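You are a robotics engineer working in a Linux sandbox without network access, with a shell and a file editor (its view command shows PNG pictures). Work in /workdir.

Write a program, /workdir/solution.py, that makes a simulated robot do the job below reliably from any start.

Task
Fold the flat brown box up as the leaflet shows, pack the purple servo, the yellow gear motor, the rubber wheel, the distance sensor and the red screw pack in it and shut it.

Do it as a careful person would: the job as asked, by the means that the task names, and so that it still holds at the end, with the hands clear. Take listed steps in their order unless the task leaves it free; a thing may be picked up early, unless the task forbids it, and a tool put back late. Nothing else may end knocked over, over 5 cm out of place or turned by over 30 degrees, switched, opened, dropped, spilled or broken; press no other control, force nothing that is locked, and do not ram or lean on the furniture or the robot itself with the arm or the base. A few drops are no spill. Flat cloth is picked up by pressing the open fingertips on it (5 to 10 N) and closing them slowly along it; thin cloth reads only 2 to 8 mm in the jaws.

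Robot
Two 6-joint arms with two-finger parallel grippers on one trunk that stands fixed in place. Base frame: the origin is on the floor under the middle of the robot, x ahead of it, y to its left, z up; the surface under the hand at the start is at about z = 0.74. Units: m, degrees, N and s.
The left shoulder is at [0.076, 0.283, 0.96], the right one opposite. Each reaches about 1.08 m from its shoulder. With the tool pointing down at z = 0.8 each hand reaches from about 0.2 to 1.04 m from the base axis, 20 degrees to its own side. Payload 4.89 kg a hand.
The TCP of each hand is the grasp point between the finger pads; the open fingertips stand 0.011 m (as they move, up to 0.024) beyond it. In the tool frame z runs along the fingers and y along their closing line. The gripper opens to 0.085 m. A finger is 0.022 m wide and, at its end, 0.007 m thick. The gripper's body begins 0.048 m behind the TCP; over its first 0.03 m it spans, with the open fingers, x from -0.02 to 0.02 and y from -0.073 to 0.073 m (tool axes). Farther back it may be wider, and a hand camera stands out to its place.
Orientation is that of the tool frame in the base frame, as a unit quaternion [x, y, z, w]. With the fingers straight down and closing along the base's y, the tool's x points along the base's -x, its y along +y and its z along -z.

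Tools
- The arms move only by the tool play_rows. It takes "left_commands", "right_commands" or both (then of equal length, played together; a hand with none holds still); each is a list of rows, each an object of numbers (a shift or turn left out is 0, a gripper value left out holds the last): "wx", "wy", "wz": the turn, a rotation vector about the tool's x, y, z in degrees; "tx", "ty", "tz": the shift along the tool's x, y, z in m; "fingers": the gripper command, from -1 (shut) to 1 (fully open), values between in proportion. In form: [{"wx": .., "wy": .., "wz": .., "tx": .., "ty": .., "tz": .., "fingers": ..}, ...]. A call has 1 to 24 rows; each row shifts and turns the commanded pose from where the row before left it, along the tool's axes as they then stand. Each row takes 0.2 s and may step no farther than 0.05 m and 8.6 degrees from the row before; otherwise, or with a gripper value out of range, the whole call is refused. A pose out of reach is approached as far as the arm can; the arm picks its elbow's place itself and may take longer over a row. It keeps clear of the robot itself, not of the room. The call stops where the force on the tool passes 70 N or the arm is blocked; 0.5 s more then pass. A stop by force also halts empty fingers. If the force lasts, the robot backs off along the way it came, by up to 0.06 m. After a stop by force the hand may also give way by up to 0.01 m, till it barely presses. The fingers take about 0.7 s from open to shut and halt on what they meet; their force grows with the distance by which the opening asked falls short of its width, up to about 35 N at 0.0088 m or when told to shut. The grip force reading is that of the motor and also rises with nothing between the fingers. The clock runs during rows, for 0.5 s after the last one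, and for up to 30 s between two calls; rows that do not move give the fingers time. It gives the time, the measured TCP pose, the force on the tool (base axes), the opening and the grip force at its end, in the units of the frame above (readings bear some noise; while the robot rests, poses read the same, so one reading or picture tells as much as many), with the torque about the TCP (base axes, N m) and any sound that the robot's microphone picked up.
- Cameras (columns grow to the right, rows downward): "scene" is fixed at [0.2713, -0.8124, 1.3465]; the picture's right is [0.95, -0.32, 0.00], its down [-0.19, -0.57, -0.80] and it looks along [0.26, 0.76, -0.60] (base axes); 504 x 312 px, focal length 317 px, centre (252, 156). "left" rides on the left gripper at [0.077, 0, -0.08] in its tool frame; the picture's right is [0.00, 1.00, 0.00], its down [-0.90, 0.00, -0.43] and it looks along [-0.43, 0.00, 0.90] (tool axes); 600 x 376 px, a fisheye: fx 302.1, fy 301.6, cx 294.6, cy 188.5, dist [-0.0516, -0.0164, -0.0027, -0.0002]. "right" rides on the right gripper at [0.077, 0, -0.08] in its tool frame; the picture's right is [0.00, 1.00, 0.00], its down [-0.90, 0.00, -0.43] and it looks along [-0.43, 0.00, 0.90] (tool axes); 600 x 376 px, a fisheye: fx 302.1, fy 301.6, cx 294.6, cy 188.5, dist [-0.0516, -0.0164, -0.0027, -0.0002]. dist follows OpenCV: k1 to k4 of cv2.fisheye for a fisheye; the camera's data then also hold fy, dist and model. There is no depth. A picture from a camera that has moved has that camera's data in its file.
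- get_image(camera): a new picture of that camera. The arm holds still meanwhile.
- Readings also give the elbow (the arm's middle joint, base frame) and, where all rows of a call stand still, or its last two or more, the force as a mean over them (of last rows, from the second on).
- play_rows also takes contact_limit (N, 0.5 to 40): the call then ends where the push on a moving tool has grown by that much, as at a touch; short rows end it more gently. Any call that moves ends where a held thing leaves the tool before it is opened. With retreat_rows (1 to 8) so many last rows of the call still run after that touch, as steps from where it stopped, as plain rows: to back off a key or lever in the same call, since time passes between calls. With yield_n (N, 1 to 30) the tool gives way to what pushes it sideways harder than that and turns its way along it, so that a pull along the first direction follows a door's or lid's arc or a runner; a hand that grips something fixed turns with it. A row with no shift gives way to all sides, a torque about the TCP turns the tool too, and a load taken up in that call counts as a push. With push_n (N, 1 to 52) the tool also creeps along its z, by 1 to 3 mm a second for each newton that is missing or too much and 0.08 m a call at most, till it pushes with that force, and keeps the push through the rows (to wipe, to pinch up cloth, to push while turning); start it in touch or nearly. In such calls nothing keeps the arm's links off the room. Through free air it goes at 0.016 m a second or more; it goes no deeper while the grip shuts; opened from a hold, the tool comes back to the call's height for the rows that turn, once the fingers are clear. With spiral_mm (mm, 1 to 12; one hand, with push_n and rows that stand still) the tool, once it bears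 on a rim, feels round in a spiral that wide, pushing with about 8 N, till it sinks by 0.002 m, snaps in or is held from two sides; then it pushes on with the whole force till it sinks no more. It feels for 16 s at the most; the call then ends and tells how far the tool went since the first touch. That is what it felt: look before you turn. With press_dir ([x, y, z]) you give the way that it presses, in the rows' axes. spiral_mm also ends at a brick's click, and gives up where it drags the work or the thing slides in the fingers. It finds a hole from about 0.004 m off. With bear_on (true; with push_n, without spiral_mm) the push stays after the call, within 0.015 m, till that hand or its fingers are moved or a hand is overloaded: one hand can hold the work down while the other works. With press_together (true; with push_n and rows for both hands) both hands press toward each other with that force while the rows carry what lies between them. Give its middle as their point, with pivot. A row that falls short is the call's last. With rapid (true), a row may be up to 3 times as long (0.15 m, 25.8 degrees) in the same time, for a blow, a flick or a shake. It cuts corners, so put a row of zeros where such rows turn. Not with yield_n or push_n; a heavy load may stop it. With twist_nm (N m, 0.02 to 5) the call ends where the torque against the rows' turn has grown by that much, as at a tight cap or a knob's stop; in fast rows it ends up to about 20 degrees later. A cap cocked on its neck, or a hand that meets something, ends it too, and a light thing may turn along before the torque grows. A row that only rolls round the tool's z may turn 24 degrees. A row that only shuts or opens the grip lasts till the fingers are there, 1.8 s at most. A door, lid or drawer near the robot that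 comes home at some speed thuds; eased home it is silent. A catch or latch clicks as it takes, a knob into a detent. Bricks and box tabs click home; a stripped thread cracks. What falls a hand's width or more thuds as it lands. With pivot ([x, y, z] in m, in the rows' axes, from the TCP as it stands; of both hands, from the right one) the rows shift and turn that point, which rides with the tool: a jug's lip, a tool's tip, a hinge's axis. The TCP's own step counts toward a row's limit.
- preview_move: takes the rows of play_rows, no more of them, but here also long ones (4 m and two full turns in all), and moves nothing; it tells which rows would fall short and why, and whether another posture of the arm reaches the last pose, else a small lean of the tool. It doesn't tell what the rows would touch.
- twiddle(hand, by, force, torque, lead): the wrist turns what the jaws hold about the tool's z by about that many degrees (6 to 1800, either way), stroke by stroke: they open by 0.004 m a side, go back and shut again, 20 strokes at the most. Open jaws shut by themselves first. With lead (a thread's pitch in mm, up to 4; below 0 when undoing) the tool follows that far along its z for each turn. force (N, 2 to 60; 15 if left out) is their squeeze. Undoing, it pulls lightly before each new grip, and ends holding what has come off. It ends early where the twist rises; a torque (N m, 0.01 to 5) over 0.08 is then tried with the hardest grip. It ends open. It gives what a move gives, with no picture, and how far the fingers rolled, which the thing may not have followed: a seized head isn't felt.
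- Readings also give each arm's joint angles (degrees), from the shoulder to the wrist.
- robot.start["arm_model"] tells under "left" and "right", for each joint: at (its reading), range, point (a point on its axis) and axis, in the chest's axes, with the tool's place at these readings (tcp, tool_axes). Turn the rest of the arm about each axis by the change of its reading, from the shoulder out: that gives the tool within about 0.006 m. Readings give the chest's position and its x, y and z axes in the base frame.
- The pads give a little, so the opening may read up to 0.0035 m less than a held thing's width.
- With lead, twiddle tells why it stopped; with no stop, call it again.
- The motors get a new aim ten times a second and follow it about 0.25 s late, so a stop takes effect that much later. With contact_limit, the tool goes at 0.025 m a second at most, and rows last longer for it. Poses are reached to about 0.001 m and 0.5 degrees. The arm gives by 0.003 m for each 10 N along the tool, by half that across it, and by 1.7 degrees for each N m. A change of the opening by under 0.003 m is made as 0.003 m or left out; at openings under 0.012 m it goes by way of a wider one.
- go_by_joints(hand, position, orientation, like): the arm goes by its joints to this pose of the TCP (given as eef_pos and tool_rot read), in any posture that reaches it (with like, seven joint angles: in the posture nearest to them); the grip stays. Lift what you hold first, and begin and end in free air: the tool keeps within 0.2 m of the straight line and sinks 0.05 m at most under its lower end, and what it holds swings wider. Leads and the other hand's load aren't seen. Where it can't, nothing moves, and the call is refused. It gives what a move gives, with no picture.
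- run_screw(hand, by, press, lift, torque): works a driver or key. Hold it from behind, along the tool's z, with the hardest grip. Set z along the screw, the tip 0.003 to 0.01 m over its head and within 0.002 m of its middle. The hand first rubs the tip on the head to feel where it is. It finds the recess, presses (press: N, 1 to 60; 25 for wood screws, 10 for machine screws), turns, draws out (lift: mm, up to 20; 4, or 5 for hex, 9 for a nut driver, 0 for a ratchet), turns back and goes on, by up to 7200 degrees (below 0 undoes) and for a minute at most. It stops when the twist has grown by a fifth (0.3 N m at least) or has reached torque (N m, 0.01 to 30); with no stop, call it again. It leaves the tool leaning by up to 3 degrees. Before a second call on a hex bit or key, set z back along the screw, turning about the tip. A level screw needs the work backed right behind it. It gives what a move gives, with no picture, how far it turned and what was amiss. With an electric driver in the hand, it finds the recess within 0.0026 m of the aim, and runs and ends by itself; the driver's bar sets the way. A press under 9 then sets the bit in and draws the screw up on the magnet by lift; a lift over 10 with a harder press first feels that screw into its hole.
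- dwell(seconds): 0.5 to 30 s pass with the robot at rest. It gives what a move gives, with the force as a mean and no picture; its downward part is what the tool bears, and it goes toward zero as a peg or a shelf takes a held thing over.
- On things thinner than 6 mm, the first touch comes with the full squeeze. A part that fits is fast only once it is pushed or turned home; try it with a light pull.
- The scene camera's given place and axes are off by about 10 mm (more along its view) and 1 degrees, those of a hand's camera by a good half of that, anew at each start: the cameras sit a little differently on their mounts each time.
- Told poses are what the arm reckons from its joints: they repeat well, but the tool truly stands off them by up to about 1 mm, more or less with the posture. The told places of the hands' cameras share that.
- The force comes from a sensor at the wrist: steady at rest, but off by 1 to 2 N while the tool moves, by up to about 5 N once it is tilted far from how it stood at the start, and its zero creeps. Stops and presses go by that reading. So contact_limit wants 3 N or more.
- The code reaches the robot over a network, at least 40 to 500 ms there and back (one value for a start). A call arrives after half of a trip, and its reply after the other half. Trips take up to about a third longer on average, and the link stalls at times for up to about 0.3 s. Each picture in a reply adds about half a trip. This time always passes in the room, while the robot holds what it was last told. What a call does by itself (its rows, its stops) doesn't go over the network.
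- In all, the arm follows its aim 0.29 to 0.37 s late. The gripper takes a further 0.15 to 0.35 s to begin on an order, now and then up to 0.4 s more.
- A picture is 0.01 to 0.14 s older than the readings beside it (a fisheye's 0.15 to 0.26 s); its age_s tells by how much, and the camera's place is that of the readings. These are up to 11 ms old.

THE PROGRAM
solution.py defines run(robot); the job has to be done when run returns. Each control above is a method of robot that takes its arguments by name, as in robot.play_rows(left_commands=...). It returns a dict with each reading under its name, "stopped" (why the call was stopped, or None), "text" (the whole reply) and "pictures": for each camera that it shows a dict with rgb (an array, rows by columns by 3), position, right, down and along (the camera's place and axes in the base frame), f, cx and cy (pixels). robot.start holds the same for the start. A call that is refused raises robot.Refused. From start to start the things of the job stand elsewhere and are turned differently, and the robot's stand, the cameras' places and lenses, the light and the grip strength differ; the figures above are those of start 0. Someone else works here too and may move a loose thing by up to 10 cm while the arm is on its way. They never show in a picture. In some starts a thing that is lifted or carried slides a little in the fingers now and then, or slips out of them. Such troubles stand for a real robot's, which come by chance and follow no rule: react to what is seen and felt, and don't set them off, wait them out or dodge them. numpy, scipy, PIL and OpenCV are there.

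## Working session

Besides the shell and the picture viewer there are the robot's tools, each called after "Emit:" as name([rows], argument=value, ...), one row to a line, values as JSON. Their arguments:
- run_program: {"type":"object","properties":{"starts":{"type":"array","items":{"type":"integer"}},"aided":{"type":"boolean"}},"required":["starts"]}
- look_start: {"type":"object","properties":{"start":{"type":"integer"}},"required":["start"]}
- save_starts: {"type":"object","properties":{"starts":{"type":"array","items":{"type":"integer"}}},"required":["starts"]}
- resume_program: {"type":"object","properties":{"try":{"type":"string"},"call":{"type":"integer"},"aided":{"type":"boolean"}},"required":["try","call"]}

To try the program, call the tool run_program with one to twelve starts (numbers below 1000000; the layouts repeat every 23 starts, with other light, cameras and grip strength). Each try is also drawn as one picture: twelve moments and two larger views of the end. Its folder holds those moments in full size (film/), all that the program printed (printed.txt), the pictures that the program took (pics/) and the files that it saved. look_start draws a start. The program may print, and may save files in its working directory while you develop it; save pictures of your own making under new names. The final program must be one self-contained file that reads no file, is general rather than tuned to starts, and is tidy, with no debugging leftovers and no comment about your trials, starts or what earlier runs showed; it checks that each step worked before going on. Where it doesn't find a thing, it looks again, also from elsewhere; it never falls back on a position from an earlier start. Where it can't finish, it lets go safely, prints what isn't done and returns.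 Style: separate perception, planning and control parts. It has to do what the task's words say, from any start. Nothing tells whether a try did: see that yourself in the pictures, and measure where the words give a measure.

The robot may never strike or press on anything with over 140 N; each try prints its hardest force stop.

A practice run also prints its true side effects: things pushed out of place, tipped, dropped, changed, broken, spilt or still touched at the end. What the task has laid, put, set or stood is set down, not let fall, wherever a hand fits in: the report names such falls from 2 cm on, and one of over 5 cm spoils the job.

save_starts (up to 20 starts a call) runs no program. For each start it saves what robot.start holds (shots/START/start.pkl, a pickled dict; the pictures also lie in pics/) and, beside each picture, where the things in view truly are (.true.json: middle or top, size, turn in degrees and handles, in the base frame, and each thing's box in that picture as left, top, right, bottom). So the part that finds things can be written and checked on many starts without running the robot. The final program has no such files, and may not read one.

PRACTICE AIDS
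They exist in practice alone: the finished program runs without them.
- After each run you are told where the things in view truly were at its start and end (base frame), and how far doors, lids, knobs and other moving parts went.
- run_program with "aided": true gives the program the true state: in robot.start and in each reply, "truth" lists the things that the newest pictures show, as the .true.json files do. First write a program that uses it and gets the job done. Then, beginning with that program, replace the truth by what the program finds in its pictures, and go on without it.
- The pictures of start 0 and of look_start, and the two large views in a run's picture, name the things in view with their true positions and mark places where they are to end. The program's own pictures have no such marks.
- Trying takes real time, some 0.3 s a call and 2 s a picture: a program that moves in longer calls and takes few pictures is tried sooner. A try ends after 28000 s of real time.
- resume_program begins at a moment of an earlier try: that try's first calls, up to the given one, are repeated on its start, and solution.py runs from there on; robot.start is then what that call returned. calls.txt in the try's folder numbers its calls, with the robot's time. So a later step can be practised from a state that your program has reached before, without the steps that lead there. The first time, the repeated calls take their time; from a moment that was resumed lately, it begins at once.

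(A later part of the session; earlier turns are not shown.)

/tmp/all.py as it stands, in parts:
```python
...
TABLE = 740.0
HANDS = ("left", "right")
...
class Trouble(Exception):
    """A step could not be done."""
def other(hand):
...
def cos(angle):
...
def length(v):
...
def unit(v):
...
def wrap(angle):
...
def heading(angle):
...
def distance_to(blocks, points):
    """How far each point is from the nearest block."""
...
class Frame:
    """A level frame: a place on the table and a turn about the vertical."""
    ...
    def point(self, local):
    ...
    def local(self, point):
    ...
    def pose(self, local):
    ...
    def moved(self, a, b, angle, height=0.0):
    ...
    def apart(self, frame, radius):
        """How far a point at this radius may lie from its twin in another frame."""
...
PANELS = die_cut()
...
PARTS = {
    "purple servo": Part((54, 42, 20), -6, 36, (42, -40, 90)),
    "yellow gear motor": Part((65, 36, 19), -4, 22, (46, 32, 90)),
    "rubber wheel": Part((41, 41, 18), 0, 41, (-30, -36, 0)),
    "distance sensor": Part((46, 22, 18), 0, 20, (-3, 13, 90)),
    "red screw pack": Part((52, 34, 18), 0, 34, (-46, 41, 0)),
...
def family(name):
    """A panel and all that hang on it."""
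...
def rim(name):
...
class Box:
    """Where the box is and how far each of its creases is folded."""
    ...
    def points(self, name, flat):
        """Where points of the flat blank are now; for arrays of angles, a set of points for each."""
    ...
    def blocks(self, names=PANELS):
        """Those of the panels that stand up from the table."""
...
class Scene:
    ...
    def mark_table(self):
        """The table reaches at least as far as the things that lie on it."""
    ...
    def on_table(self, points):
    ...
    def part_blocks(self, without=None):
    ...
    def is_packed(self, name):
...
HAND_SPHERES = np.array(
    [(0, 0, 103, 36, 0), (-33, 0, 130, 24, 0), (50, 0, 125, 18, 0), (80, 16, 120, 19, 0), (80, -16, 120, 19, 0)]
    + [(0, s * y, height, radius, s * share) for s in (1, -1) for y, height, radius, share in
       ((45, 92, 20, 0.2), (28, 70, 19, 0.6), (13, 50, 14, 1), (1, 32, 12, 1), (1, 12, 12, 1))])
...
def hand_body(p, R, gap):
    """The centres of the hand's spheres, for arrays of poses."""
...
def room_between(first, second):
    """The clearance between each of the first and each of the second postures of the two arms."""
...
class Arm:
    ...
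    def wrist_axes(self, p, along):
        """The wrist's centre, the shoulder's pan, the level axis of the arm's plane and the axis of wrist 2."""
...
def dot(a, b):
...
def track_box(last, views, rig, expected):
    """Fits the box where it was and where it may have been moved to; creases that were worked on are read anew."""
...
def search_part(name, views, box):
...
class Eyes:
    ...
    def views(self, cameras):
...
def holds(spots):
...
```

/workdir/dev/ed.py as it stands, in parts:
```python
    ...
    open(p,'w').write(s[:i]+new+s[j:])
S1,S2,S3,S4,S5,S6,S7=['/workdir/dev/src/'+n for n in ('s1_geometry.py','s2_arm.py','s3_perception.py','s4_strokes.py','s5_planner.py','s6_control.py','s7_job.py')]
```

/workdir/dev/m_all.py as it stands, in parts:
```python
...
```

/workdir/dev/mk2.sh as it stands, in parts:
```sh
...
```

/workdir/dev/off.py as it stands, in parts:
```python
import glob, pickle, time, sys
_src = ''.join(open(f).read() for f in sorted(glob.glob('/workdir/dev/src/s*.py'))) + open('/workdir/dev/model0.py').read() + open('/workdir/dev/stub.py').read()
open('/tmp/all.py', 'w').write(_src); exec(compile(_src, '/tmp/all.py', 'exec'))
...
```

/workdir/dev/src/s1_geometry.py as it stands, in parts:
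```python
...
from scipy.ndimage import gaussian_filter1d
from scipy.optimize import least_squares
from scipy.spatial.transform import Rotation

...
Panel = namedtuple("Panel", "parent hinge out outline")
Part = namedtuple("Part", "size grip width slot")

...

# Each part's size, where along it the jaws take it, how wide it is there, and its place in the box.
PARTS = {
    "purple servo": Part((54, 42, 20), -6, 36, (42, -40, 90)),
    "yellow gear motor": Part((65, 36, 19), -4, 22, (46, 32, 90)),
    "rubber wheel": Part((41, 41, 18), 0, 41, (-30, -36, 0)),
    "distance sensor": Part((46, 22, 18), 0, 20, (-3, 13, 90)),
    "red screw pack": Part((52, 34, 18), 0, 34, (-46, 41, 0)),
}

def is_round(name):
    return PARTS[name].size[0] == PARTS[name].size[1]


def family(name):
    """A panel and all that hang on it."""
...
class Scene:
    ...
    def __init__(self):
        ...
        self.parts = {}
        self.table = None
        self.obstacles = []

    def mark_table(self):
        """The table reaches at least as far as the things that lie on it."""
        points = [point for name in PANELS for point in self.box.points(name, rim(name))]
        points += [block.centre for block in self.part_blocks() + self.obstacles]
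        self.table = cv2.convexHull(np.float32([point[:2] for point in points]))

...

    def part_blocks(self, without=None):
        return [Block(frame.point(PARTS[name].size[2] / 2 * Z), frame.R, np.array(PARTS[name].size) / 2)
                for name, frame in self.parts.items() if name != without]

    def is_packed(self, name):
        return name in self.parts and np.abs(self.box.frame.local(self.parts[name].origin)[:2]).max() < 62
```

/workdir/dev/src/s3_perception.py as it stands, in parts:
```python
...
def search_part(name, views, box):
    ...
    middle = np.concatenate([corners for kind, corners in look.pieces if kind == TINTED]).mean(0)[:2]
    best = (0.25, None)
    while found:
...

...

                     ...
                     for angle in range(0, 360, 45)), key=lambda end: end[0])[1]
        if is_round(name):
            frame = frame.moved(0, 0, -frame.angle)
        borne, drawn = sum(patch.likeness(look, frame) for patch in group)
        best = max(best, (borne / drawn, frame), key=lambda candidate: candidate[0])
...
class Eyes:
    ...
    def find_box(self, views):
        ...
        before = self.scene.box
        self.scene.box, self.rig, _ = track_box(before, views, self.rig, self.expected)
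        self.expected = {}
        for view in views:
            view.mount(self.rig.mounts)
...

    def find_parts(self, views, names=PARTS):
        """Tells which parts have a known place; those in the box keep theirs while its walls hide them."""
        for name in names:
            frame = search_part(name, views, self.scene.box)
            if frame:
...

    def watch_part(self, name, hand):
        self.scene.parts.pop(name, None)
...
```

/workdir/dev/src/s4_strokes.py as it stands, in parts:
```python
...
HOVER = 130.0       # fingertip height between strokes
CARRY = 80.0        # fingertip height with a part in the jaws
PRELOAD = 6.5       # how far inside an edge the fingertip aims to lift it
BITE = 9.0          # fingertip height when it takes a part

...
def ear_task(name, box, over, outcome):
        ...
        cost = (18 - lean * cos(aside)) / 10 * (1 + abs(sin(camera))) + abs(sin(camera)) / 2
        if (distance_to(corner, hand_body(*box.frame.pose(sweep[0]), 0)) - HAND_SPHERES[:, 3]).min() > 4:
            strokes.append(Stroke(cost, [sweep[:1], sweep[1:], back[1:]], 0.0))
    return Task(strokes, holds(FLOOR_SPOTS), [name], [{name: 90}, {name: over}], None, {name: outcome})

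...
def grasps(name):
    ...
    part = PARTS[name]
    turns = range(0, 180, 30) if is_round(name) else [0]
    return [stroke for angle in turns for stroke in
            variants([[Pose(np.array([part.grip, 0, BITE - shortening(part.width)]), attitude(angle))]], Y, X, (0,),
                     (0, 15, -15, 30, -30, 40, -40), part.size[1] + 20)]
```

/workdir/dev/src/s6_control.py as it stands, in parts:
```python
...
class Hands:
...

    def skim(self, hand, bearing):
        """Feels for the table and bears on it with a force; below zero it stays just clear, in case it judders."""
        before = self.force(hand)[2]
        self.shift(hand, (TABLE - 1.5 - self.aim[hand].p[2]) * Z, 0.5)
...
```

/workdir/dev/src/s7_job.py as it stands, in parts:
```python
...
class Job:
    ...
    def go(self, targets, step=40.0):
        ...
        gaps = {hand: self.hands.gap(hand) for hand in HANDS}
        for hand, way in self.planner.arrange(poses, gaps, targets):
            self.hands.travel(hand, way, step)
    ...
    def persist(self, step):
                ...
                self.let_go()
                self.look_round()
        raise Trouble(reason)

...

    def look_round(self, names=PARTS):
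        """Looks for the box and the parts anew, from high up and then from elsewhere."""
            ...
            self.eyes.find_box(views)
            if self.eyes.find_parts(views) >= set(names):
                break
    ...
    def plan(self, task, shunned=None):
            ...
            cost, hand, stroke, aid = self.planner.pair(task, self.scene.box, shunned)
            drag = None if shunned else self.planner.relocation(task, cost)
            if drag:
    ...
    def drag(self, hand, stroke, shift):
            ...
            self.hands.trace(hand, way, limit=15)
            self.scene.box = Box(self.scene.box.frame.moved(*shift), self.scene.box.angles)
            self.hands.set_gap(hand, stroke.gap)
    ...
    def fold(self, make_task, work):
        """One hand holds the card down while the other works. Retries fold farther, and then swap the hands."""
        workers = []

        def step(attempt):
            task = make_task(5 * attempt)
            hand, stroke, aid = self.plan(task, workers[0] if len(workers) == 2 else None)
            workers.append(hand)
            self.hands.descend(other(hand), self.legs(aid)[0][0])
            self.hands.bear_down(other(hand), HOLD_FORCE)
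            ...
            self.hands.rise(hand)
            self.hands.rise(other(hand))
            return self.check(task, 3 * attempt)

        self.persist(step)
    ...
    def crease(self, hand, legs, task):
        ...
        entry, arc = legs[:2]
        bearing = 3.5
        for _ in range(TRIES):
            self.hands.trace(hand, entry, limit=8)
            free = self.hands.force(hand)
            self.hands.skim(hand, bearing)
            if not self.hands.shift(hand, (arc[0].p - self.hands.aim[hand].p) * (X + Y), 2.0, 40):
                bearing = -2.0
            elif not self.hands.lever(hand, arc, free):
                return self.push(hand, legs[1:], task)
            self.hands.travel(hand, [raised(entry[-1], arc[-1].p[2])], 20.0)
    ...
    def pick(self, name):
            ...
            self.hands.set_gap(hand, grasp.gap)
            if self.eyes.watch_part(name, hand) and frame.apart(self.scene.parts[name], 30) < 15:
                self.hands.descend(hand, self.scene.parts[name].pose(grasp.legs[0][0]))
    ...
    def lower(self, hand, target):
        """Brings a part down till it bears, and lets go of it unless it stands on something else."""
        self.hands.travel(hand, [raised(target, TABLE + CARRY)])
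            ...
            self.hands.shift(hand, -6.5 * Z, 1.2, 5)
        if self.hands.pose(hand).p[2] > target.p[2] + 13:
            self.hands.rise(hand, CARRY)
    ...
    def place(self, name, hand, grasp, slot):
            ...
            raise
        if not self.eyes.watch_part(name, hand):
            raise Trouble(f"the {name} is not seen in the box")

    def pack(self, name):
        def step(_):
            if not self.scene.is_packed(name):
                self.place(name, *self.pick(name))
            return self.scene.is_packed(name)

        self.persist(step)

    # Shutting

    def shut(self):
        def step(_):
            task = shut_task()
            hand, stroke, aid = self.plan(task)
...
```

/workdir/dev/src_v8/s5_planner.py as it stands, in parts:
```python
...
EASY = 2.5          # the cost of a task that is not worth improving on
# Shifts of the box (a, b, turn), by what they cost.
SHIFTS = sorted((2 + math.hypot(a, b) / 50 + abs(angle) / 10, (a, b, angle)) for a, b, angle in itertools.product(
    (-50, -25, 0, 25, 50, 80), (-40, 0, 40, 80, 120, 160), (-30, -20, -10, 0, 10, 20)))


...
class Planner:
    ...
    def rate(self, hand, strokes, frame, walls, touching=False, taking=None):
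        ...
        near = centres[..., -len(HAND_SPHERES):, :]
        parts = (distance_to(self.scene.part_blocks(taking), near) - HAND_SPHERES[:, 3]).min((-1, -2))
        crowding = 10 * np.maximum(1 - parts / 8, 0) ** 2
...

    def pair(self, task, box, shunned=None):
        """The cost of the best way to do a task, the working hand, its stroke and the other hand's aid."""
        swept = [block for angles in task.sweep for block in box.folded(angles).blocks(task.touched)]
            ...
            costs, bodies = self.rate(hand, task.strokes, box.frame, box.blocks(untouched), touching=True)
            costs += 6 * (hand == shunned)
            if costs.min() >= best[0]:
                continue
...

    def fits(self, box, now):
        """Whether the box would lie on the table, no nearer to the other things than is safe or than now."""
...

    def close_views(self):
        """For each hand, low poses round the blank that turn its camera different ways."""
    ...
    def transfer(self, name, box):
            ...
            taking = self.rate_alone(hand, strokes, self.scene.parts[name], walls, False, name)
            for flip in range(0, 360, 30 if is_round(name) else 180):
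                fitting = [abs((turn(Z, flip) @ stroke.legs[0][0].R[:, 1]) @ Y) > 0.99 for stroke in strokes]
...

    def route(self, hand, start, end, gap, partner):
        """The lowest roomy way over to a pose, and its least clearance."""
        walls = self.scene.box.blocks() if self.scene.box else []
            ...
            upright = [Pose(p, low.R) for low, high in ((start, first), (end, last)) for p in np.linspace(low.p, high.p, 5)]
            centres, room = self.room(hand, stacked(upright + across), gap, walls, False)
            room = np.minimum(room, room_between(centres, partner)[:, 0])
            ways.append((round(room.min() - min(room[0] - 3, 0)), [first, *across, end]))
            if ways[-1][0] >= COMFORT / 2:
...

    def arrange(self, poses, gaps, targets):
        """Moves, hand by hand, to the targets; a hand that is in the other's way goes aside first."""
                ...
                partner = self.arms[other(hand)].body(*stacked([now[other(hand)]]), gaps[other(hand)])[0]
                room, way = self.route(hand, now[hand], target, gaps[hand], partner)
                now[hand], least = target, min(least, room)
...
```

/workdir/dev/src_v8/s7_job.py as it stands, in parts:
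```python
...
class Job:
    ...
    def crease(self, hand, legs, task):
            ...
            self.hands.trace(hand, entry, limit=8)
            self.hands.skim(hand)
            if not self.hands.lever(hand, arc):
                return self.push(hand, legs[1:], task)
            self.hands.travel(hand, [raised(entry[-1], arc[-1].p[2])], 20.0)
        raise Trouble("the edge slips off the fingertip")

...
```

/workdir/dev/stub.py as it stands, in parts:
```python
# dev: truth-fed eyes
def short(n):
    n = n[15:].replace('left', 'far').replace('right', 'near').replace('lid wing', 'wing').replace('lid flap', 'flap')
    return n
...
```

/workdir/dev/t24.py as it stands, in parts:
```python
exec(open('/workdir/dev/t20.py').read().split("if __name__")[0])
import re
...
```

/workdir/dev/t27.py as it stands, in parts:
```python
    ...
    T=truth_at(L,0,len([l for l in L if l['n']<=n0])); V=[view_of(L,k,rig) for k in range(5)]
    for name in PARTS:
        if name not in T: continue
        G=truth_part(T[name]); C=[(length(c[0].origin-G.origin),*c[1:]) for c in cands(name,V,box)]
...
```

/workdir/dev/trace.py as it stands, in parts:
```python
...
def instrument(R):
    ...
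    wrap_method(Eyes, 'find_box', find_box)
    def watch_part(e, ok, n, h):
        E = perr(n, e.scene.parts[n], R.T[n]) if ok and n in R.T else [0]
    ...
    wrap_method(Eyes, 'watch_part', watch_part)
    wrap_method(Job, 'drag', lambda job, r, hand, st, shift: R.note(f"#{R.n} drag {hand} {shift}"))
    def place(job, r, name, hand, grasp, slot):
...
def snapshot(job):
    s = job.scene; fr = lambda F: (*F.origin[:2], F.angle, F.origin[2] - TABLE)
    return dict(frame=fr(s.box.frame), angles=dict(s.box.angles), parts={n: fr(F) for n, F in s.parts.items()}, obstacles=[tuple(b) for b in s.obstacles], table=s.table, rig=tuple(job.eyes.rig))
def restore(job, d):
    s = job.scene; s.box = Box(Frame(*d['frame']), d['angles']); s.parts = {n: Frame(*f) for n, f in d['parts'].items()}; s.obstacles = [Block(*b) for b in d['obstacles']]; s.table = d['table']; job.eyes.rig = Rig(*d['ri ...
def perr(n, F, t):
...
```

```bash
cd /workdir/dev; export OMP_NUM_THREADS=1; rm -rf src_v9; cp -r src src_v9; cat > /tmp/e.py <<'E'
import sys; sys.path.insert(0,'/workdir/dev')
from ed import *
sub(S1,[("from scipy.optimize import least_squares\n",""),
('Part = namedtuple("Part", "size grip width slot")','Part = namedtuple("Part", "size period grip width slot")'),
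("""# Each part's size, where along it the jaws take it, how wide it is there, and its place in the box.
""","""# Each part's size, the least turn that leaves it looking the same, where along it the jaws take it,
# how wide it is there, and its place in the box.
"""),
("(54, 42, 20), -6","(54, 42, 20), 360, -6"),("(65, 36, 19), -4","(65, 36, 19), 360, -4"),("(41, 41, 18), 0","(41, 41, 18), 30, 0"),
("(46, 22, 18), 0","(46, 22, 18), 180, 0"),("(52, 34, 18), 0","(52, 34, 18), 180, 0"),
("""def is_round(name):
    return PARTS[name].size[0] == PARTS[name].size[1]


""",""),
("""    def mark_table(self):
        \"\"\"The table reaches at least as far as the things that lie on it.\"\"\"
""","""    def mark_table(self):
        \"\"\"Notes the blank's place; the table reaches at least as far as the things that lie on it.\"\"\"
        self.home = self.box.frame
"""),
("        self.table = None\n","        self.home = None\n        self.table = None\n"),
])
sub(S3,[("""        if is_round(name):
            frame = frame.moved(0, 0, -frame.angle)
""",""),("best = (0.25, None)","best = (0.1, None)"),
])
sub(S4,[("CARRY = 80.0        # fingertip height with a part in the jaws","CARRY = 100.0       # fingertip height with a part in the jaws; it may slide and hang lower"),
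("BITE = 9.0 ","BITE = 5.0 "),
("""    turns = range(0, 180, 30) if is_round(name) else [0]
    return [stroke for angle in turns for stroke in
""","""    return [stroke for angle in range(0, 180, part.period) for stroke in
"""),
])
sub(S5,[("range(0, 360, 30 if is_round(name) else 180)","range(0, 360, min(PARTS[name].period, 180))"),
("""            costs += 6 * (hand == shunned)
""","""            costs += 6 * (hand == shunned) + 10 * self.judders(hand, task.strokes, box.frame)
"""),
("""    def pair(self, task, box, shunned=None):
""","""    def judders(self, hand, strokes, frame):
        \"\"\"Which strokes slide the fingertip on the table away from a nearby shoulder, where it digs in.\"\"\"
        start = frame.point([stroke.legs[0][-1].p for stroke in strokes])
        slide = frame.point([stroke.legs[1][0].p for stroke in strokes]) - start
        centre, _, out, _ = self.arms[hand].wrist_axes(start, -Z)
        near = length((centre - self.arms[hand].base)[:, :2]) < 385
        return (start[:, 2] < TABLE + 6) & near & (dot(unit(slide), out) > cos(55))

    def pair(self, task, box, shunned=None):
"""),
("""# Shifts of the box (a, b, turn), by what they cost.
SHIFTS = sorted((2 + math.hypot(a, b) / 50 + abs(angle) / 10, (a, b, angle)) for a, b, angle in itertools.product(
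    (-50, -25, 0, 25, 50, 80), (-40, 0, 40, 80, 120, 160), (-30, -20, -10, 0, 10, 20)))
""","""# Shifts of the box (a, b, turn) that are tried where it is cramped.
SHIFTS = list(itertools.product((-50, -25, 0, 25, 50, 80), (-40, 0, 40, 80, 120, 160), (-30, -20, -10, 0, 10, 20)))
"""),
])
cut(S5,"    def fits(self, box, now):","    def close_views",'''    def nearness(self, box):
        """How near the box comes to the parts outside it and to the leaflet, up to what is safe."""
        outline = np.concatenate([box.points(name, rim(name)) for name in PANELS])
        loose = self.scene.part_blocks(list(filter(self.scene.is_packed, PARTS)))
        return np.minimum([distance_to(blocks, outline).min() for blocks in (loose, self.scene.obstacles)], (30, 20))

    def shifts(self):
        """Safe shifts of the box to places round its present and its first one, with their costs, cheapest first."""
        box, home = self.scene.box, self.scene.home
        ends = [start.moved(*shift) for start in [box.frame] + [home] * int(home.apart(box.frame, 100) > 30)
                for shift in SHIFTS]
        feet = [(a, b, 0) for a in (-70, 70) for b in (80, -80)] + [(a, -270, 0) for a in (-50, 50)]
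        shifts = [(*box.frame.local(end.origin)[:2], wrap(end.angle - box.frame.angle))
                  for end in ends if self.scene.on_table(end.point(feet))]
        least = self.nearness(box) - 1
        for size, shift in sorted((2 + math.hypot(*shift[:2]) / 50 + abs(shift[2]) / 10, shift) for shift in shifts):
            stages = (Box(box.frame.moved(*(s * np.array(shift))), box.angles) for s in (1, 0.75, 0.5, 0.25))
            if all((self.nearness(stage) >= least).all() for stage in stages):
                yield size, shift

    def relocation(self, task, cost, shunned):
        """The hand, stroke and shift that drag the box to where the task is roomy, if that is worth it."""
        box, best = self.scene.box, None
        walls = [name for name in ("front wall", "far side", "near side") if box.angles[name] > 65]
        for size, shift in self.shifts() if walls and cost > EASY + 2 else []:
            if size + EASY >= cost:
                break
            there = size + max(self.pair(task, Box(box.frame.moved(*shift), box.angles), shunned)[0], EASY)
            strokes = [stroke for wall in walls for stroke in drags(wall, box.angles[wall], shift)]
            for hand in HANDS if there < cost else []:
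                costs = there + self.rate_alone(hand, strokes, box.frame, box.blocks(family("lid")))
                if costs.min() < cost:
                    cost, best = costs.min(), (hand, strokes[np.argmin(costs)], shift)
        return best

''')
sub(S1,[("""    def part_blocks(self, without=None):""","""    def part_blocks(self, without=()):"""),("if name != without]","if name not in without]")])
sub(S5,[("self.scene.part_blocks(taking)","self.scene.part_blocks([taking])"),
("def route(self, hand, start, end, gap, partner):","def route(self, hand, start, end, gap, load, partner):"),
('"""The lowest roomy way over to a pose, and its least clearance."""','"""The lowest roomy way over to a pose, and its least clearance; a load reaches so far from the fingertips."""'),
("""            centres, room = self.room(hand, stacked(upright + across), gap, walls, False)
            room = np.minimum(room, room_between(centres, partner)[:, 0])
""","""            poses = stacked(upright + across)
            centres, room = self.room(hand, poses, gap, walls, False)
            room = np.minimum.reduce([room, room_between(centres, partner)[:, 0], distance_to(walls, poses.p) - load])
"""),
("def arrange(self, poses, gaps, targets):","def arrange(self, poses, gaps, loads, targets):"),
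("gaps[hand], partner)","gaps[hand], loads[hand], partner)"),
])
sub(S6,[("""    def skim(self, hand, bearing):
        \"\"\"Feels for the table and bears on it with a force; below zero it stays just clear, in case it judders.\"\"\"
""","""    def skim(self, hand, bearing=3.5):
        \"\"\"Feels for the table and bears on it lightly.\"\"\"
"""),])
sub(S7,[("""        for hand, way in self.planner.arrange(poses, gaps, targets):""","""        loads = {hand: 38 * self.hands.holds(hand) for hand in HANDS}
        for hand, way in self.planner.arrange(poses, gaps, loads, targets):"""),
("drag = None if shunned else self.planner.relocation(task, cost)","drag = self.planner.relocation(task, cost, shunned)"),
("""Retries fold farther, and then swap the hands.\"\"\"
        workers = []
""","""Retries fold farther, or swap the hands.\"\"\"
        shunned = None
"""),
("""            task = make_task(5 * attempt)
            hand, stroke, aid = self.plan(task, workers[0] if len(workers) == 2 else None)
            workers.append(hand)
""","""            nonlocal shunned
            task = make_task(5 * attempt)
            hand, stroke, aid = self.plan(task, shunned)
            shunned = hand
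"""),
("""            self.hands.rise(other(hand))
            return self.check""","""            self.hands.rise(other(hand))
            shunned = hand if attempt else None
            return self.check"""),
("""        bearing = 3.5
""",""),
("""            self.hands.skim(hand, bearing)
            if not self.hands.shift(hand, (arc[0].p - self.hands.aim[hand].p) * (X + Y), 2.0, 40):
                bearing = -2.0
            elif not self.hands.lever(hand, arc, free):
""","""            self.hands.skim(hand)
            if not self.hands.shift(hand, (arc[0].p - self.hands.aim[hand].p) * (X + Y), 2.0, 40):
                raise Trouble("the fingertip digs into the table")
            if not self.hands.lever(hand, arc, free):
"""),
("self.eyes.watch_part(name, hand) and frame.apart(self.scene.parts[name], 30) < 15","self.eyes.watch_part(name, hand, frame) and frame.apart(self.scene.parts[name], 30) < 15"),
("target.p[2] + 13:","target.p[2] + 28:"),
('"""Brings a part down till it bears, and lets go of it unless it stands on something else."""','"""Brings a part down till it bears, and lets go of it unless that is too high for the lid."""'),
("self.eyes.watch_part(name, hand):","self.eyes.watch_part(name, hand, self.scene.box.frame):"),
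])
cut(S3,"    def watch_part(self, name, hand):",None,'''    def watch_part(self, name, hand, like):
        """Tells whether a hand's camera sees the part; of turns that look alike, the one nearest a frame's counts."""
        self.scene.parts.pop(name, None)
        frame, period = search_part(name, self.views([hand]), self.scene.box), PARTS[name].period
        if frame:
            self.scene.parts[name] = frame.moved(0, 0, period * round((like.angle - frame.angle) / period))
        return frame is not None


''')
sub(S3,[("def find_parts(self, views, names=PARTS):","def find_parts(self, views):"),("""        for name in names:
            frame = search_part""","""        for name in PARTS:
            frame = search_part""")])
sub('/workdir/dev/trace.py',[("def watch_part(e, ok, n, h):","def watch_part(e, ok, n, h, like):"),("table=s.table,","table=s.table, home=fr(s.home),"),("s.table = d['table'];","s.table = d['table']; s.home = Frame(*d['home']);"),('drag {hand} {shift}','drag {hand} {f0(shift)}')])
sub('/workdir/dev/stub.py',[("# dev: truth-fed eyes\n","# dev: truth-fed eyes\nfrom scipy.optimize import least_squares\n")])
sub('/workdir/dev/t20.py',[("s.table = d['table']","s.table = d['table']; A = pickle.load(open(glob.glob(f'../runs/{run}*/states.pkl')[0], 'rb')); s.home = Frame(*A[min(A)]['frame'])")])
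E
python3 /tmp/e.py; cat st.py; grep -n "is_round" src/*.py; cat reh.py
```

```text
import sys, pickle, numpy as np
# usage: st.py RUN CALL  -> state.py
np.set_printoptions(threshold=10**6, precision=8)
S = pickle.load(open(f'/workdir/runs/{sys.argv[1]}/states.pkl', 'rb')); n = max(k for k in S if k <= int(sys.argv[2])); print('state', n, sorted(S))
open('state.py', 'w').write('from numpy import array, float32\nSTATE = ' + repr(S[n]) + '\n')
# planning rehearsal on all layouts
from t20 import *
import json, time, re
def truth(k):
    T = {}
    for c in ('scene', 'left', 'right'):
        for t in json.load(open(f'../shots/{k}/pics/000_{c}.true.json'))['things']: T[t['name']] = t
    return T
def scene_of(k):
    for d in sorted(glob.glob('../runs/*/states.pkl'), reverse=True):
        run = d.split('/')[2]
        if int(run.split('start')[1]) % 23 == k and int(run[:3]) >= 55:
            S = pickle.load(open(d, 'rb'))
            if S and min(S) < 50 and len(S[min(S)]['parts']) == 5 and S[min(S)]['obstacles'] and not any(S[min(S)]['angles'].values()): return load(run, min(S))[0]
    T = truth(k); s = Scene(); b = T['flat brown box']; s.box = Box(Frame(b['centre'][0] * 1000, b['centre'][1] * 1000, wrap(b['yaw'] - 180)))
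    for n in PARTS: s.parts[n] = Frame(T[n]['centre'][0] * 1000, T[n]['centre'][1] * 1000, T[n]['yaw'])
    t = T.get('box leaflet'); F = Frame(t['centre'][0] * 1000, t['centre'][1] * 1000, t['yaw']) if t else s.box.frame.moved(330, -330, -110)
    s.obstacles = [Block(F.point(LEAFLET.centre), F.R @ LEAFLET.R, LEAFLET.half)]; s.mark_table(); return s
class Dry(Job):
    def __init__(s, k):
        s.scene = scene_of(k); s.planner = Planner({hand: Arm(ARM_MODEL[hand], np.array([0, 0, 960.]), side) for hand, side in zip(HANDS, (1, -1))}, s.scene); s.out = []; s.poses = dict(PARK)
    def go(s, targets, step=0):
        try:
            for h, way in s.planner.arrange(s.poses, dict.fromkeys(HANDS, 0), targets): s.poses[h] = way[-1]
        except Trouble: s.out.append('NOWAY'); s.poses.update(targets)
    def ready(s, strokes):
        s.go({**PARK, **{hand: raised(s.legs(stroke)[0][0], TABLE + HOVER) for hand, stroke in strokes.items()}})
        for h, st in strokes.items(): s.poses[h] = raised(s.legs(st)[-1][-1], TABLE + HOVER)
        return True
    def drag(s, hand, stroke, shift):
        s.ready({hand: stroke}); s.scene.box = Box(s.scene.box.frame.moved(*shift), s.scene.box.angles); s.out.append(f'D{shift}'.replace(' ', ''))
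    def fold(s, make, work):
        task = make(0); name = ''.join(w[0] for w in list(task.outcome)[-1].split())
        try: hand = s.plan(task)[0]; c = s.planner.pair(task, s.scene.box)[0]; s.out.append(f'{name}:{hand[0]}{c:.0f}' if c > 3.5 else hand[0])
        except Trouble as t: s.out.append(f'{name}:FAIL')
        s.scene.box = s.scene.box.folded({n: u for n, (_, u) in task.outcome.items()})
        if work == s.lock: s.scene.box = s.scene.box.folded({name: 90.0 for name in PANELS if name.endswith(("side", "front ear", "front wall", "wall top", "inner wall"))})
    def pack(s, name):
        c, hand, grasp, slot = s.planner.transfer(name, s.scene.box)
        s.out.append(f'{name.split()[-1]}:FAIL' if hand is None else f'{name.split()[-1]}:{hand[0]}{c:.0f}' if c > 3.5 else hand[0].upper())
        if hand:
            s.go({**PARK, hand: raised(s.scene.parts[name].pose(grasp.legs[0][0]), TABLE + HOVER)}); s.scene.parts[name] = s.scene.box.frame.moved(*slot)
            s.go({hand: raised(s.scene.parts[name].pose(grasp.legs[0][0]), TABLE + CARRY)})
if __name__ == '__main__':
    for k in map(int, sys.argv[1:]) if sys.argv[1:] else range(23):
        J = Dry(k); F = J.scene.box.frame; J.fold_sides(); J.turn_ears_in(); J.fold_front(); J.fold_back()
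        for n in PARTS: J.pack(n)
        J.fold(lambda _: shut_task(), None); print(k, f'@{F.origin[0]:.0f},{F.origin[1]:.0f},{wrap(F.angle):.0f}', *J.out, flush=True)
```

```bash
cd /workdir/dev; export OMP_NUM_THREADS=1; cat > /tmp/e.py <<'E'
import sys; sys.path.insert(0,'/workdir/dev')
from ed import *
sub(S4,[("""        if (distance_to(corner, hand_body(*box.frame.pose(sweep[0]), 0)) - HAND_SPHERES[:, 3]).min() > 4:
            strokes.append(Stroke(cost, [sweep[:1], sweep[1:], back[1:]], 0.0))
""","""        room = (distance_to(corner, hand_body(*box.frame.pose(sweep[0]), 0)) - HAND_SPHERES[:, 3]).min()
        strokes.append(Stroke(cost if room > 4 else np.inf, [sweep[:1], sweep[1:], back[1:]], 0.0))
""")])
sub('/workdir/dev/reh.py',[("dict.fromkeys(HANDS, 0), targets)","dict.fromkeys(HANDS, 0), {h: 38 * (abs(targets[h].p[2] - TABLE - CARRY) < 1) if h in targets else 0 for h in HANDS}, targets)"),("f'D{shift}'.replace(' ', '')","'D' + ','.join(f'{v:.0f}' for v in shift)")])
E
python3 /tmp/e.py; cat > t28.py <<'E'
from t20 import *
import time
s,arms,P=load('068_start202',613); task=shut_task()
t=time.time(); c=P.pair(task,s.box)[0]; r=P.relocation(task,c,None); print(c,r and (r[0],r[2],r[1].legs[0][0].p),time.time()-t)
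s,arms,P=load('068_start202',497); home=s.box.frame; parts={n:home.local(F.origin) for n,F in s.parts.items() if s.is_packed(n)}
rng=np.random.default_rng(0)
for run in ('068_start150','068_start151','068_start152','068_start153','068_start154','068_start155','068_start171'):
    S=pickle.load(open(f'../runs/{run}/states.pkl','rb')); n=sorted(S)[-2]
    for k in range(2):
        s,arms,P=load(run,n); F=s.box.frame; ph=rng.uniform(0,360); G=F.moved(*(95*heading(ph))[:2],rng.choice([-27,27]))
        s.parts={n:G.moved(*F.local(f.origin)[:2],f.angle-F.angle,3) for n,f in s.parts.items()}; s.box=Box(G,s.box.angles)
        t=time.time(); c=P.pair(task,s.box)[0]; r=P.relocation(task,c,None); print(run,G.origin[:2],round(wrap(G.angle)),round(c,1),r and (r[0],np.round(r[2]),r[1].legs[0][0].p),round(time.time()-t),flush=True)
E
time python3 t28.py
```

```text
inf ('left', (np.float64(153.72153910727354), np.float64(50.58948724596455), -32.094761765681085), array([-0. , 83.5, 28. ])) 3.2252490520477295
068_start150 [ 402.8 -176.5] 13 1.7 None 0
068_start150 [ 575.6 -121.1] -41 1.8 None 0
068_start151 [544.9 -71.9] -32 1.9 None 0
068_start151 [ 526.8 -130. ] 22 1.9 None 0
068_start152 [ 417.  -163.3] 38 1.6 None 0
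068_start152 [ 393.9 -133.9] 38 1.6 None 0
068_start153 [ 534.2 -146.3] -25 2.0 None 0
068_start153 [ 540.7 -106.8] 29 inf ('left', array([-50.,  -0.,   0.]), array([-0. , 83.5, 28. ])) 0
068_start154 [ 443.4 -117.8] 14 1.6 None 0
068_start154 [ 369.3 -121.7] -40 inf ('left', array([23., 73., 16.]), array([-0. , 83.5, 28. ])) 4
068_start155 [452.8   1.4] -39 inf ('left', array([25.,  0., 10.]), array([-0. , 83.5, 28. ])) 2
068_start155 [298.2 -77. ] 15 3.4 None 0
068_start171 [326.2  65.8] -27 inf ('left', array([-10.,  15.,  16.]), array([-0. , 83.5, 28. ])) 4
068_start171 [449.4  -6.9] -27 1.8 None 0
real	0m16.873s
user	0m15.266s
sys	0m1.484s
```

```bash
cd /workdir/dev; export OMP_NUM_THREADS=1; cat > /tmp/e.py <<'E'
import sys; sys.path.insert(0,'/workdir/dev')
from ed import *
sub(S1,[("""    def is_packed(self, name):
""","""    def move_box(self, box):
        \"\"\"What lies in the box goes along with it.\"\"\"
        old = self.box.frame
        for name in filter(self.is_packed, PARTS):
            a, b, height = old.local(self.parts[name].origin)
            self.parts[name] = box.frame.moved(a, b, self.parts[name].angle - old.angle, height)
        self.box = box

    def is_packed(self, name):
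""")])
sub(S3,[("""        self.scene.box, self.rig, _ = track_box(before, views, self.rig, self.expected)
""","""        box, self.rig, _ = track_box(before, views, self.rig, self.expected)
        self.scene.move_box(box)
""")])
sub(S7,[("self.scene.box = Box(self.scene.box.frame.moved(*shift), self.scene.box.angles)","self.scene.move_box(Box(self.scene.box.frame.moved(*shift), self.scene.box.angles))"),
("def look_round(self, names=PARTS):","def look_round(self):"),("self.eyes.find_parts(views) >= set(names)","self.eyes.find_parts(views) == set(PARTS)"),
("""            raise Trouble(f"the {name} is not seen in the box")
""","""            self.look_round()
"""),
])
cut(S7,"    def pack(self, name):","    # Shutting",'''    def pack(self, name):
        """A part that slips and falls into the box is taken up and set down again, if the jaws find room."""
        def step(_):
            self.place(name, *self.pick(name))
            return self.scene.is_packed(name)

        try:
            self.persist(step)
        except Trouble:
            if not self.scene.is_packed(name):
                raise

''')
E
python3 /tmp/e.py; sh mk2.sh m_all.py; (nohup python3 reh.py > /tmp/reh.txt 2>&1 &)
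```

```text
(no output)
```

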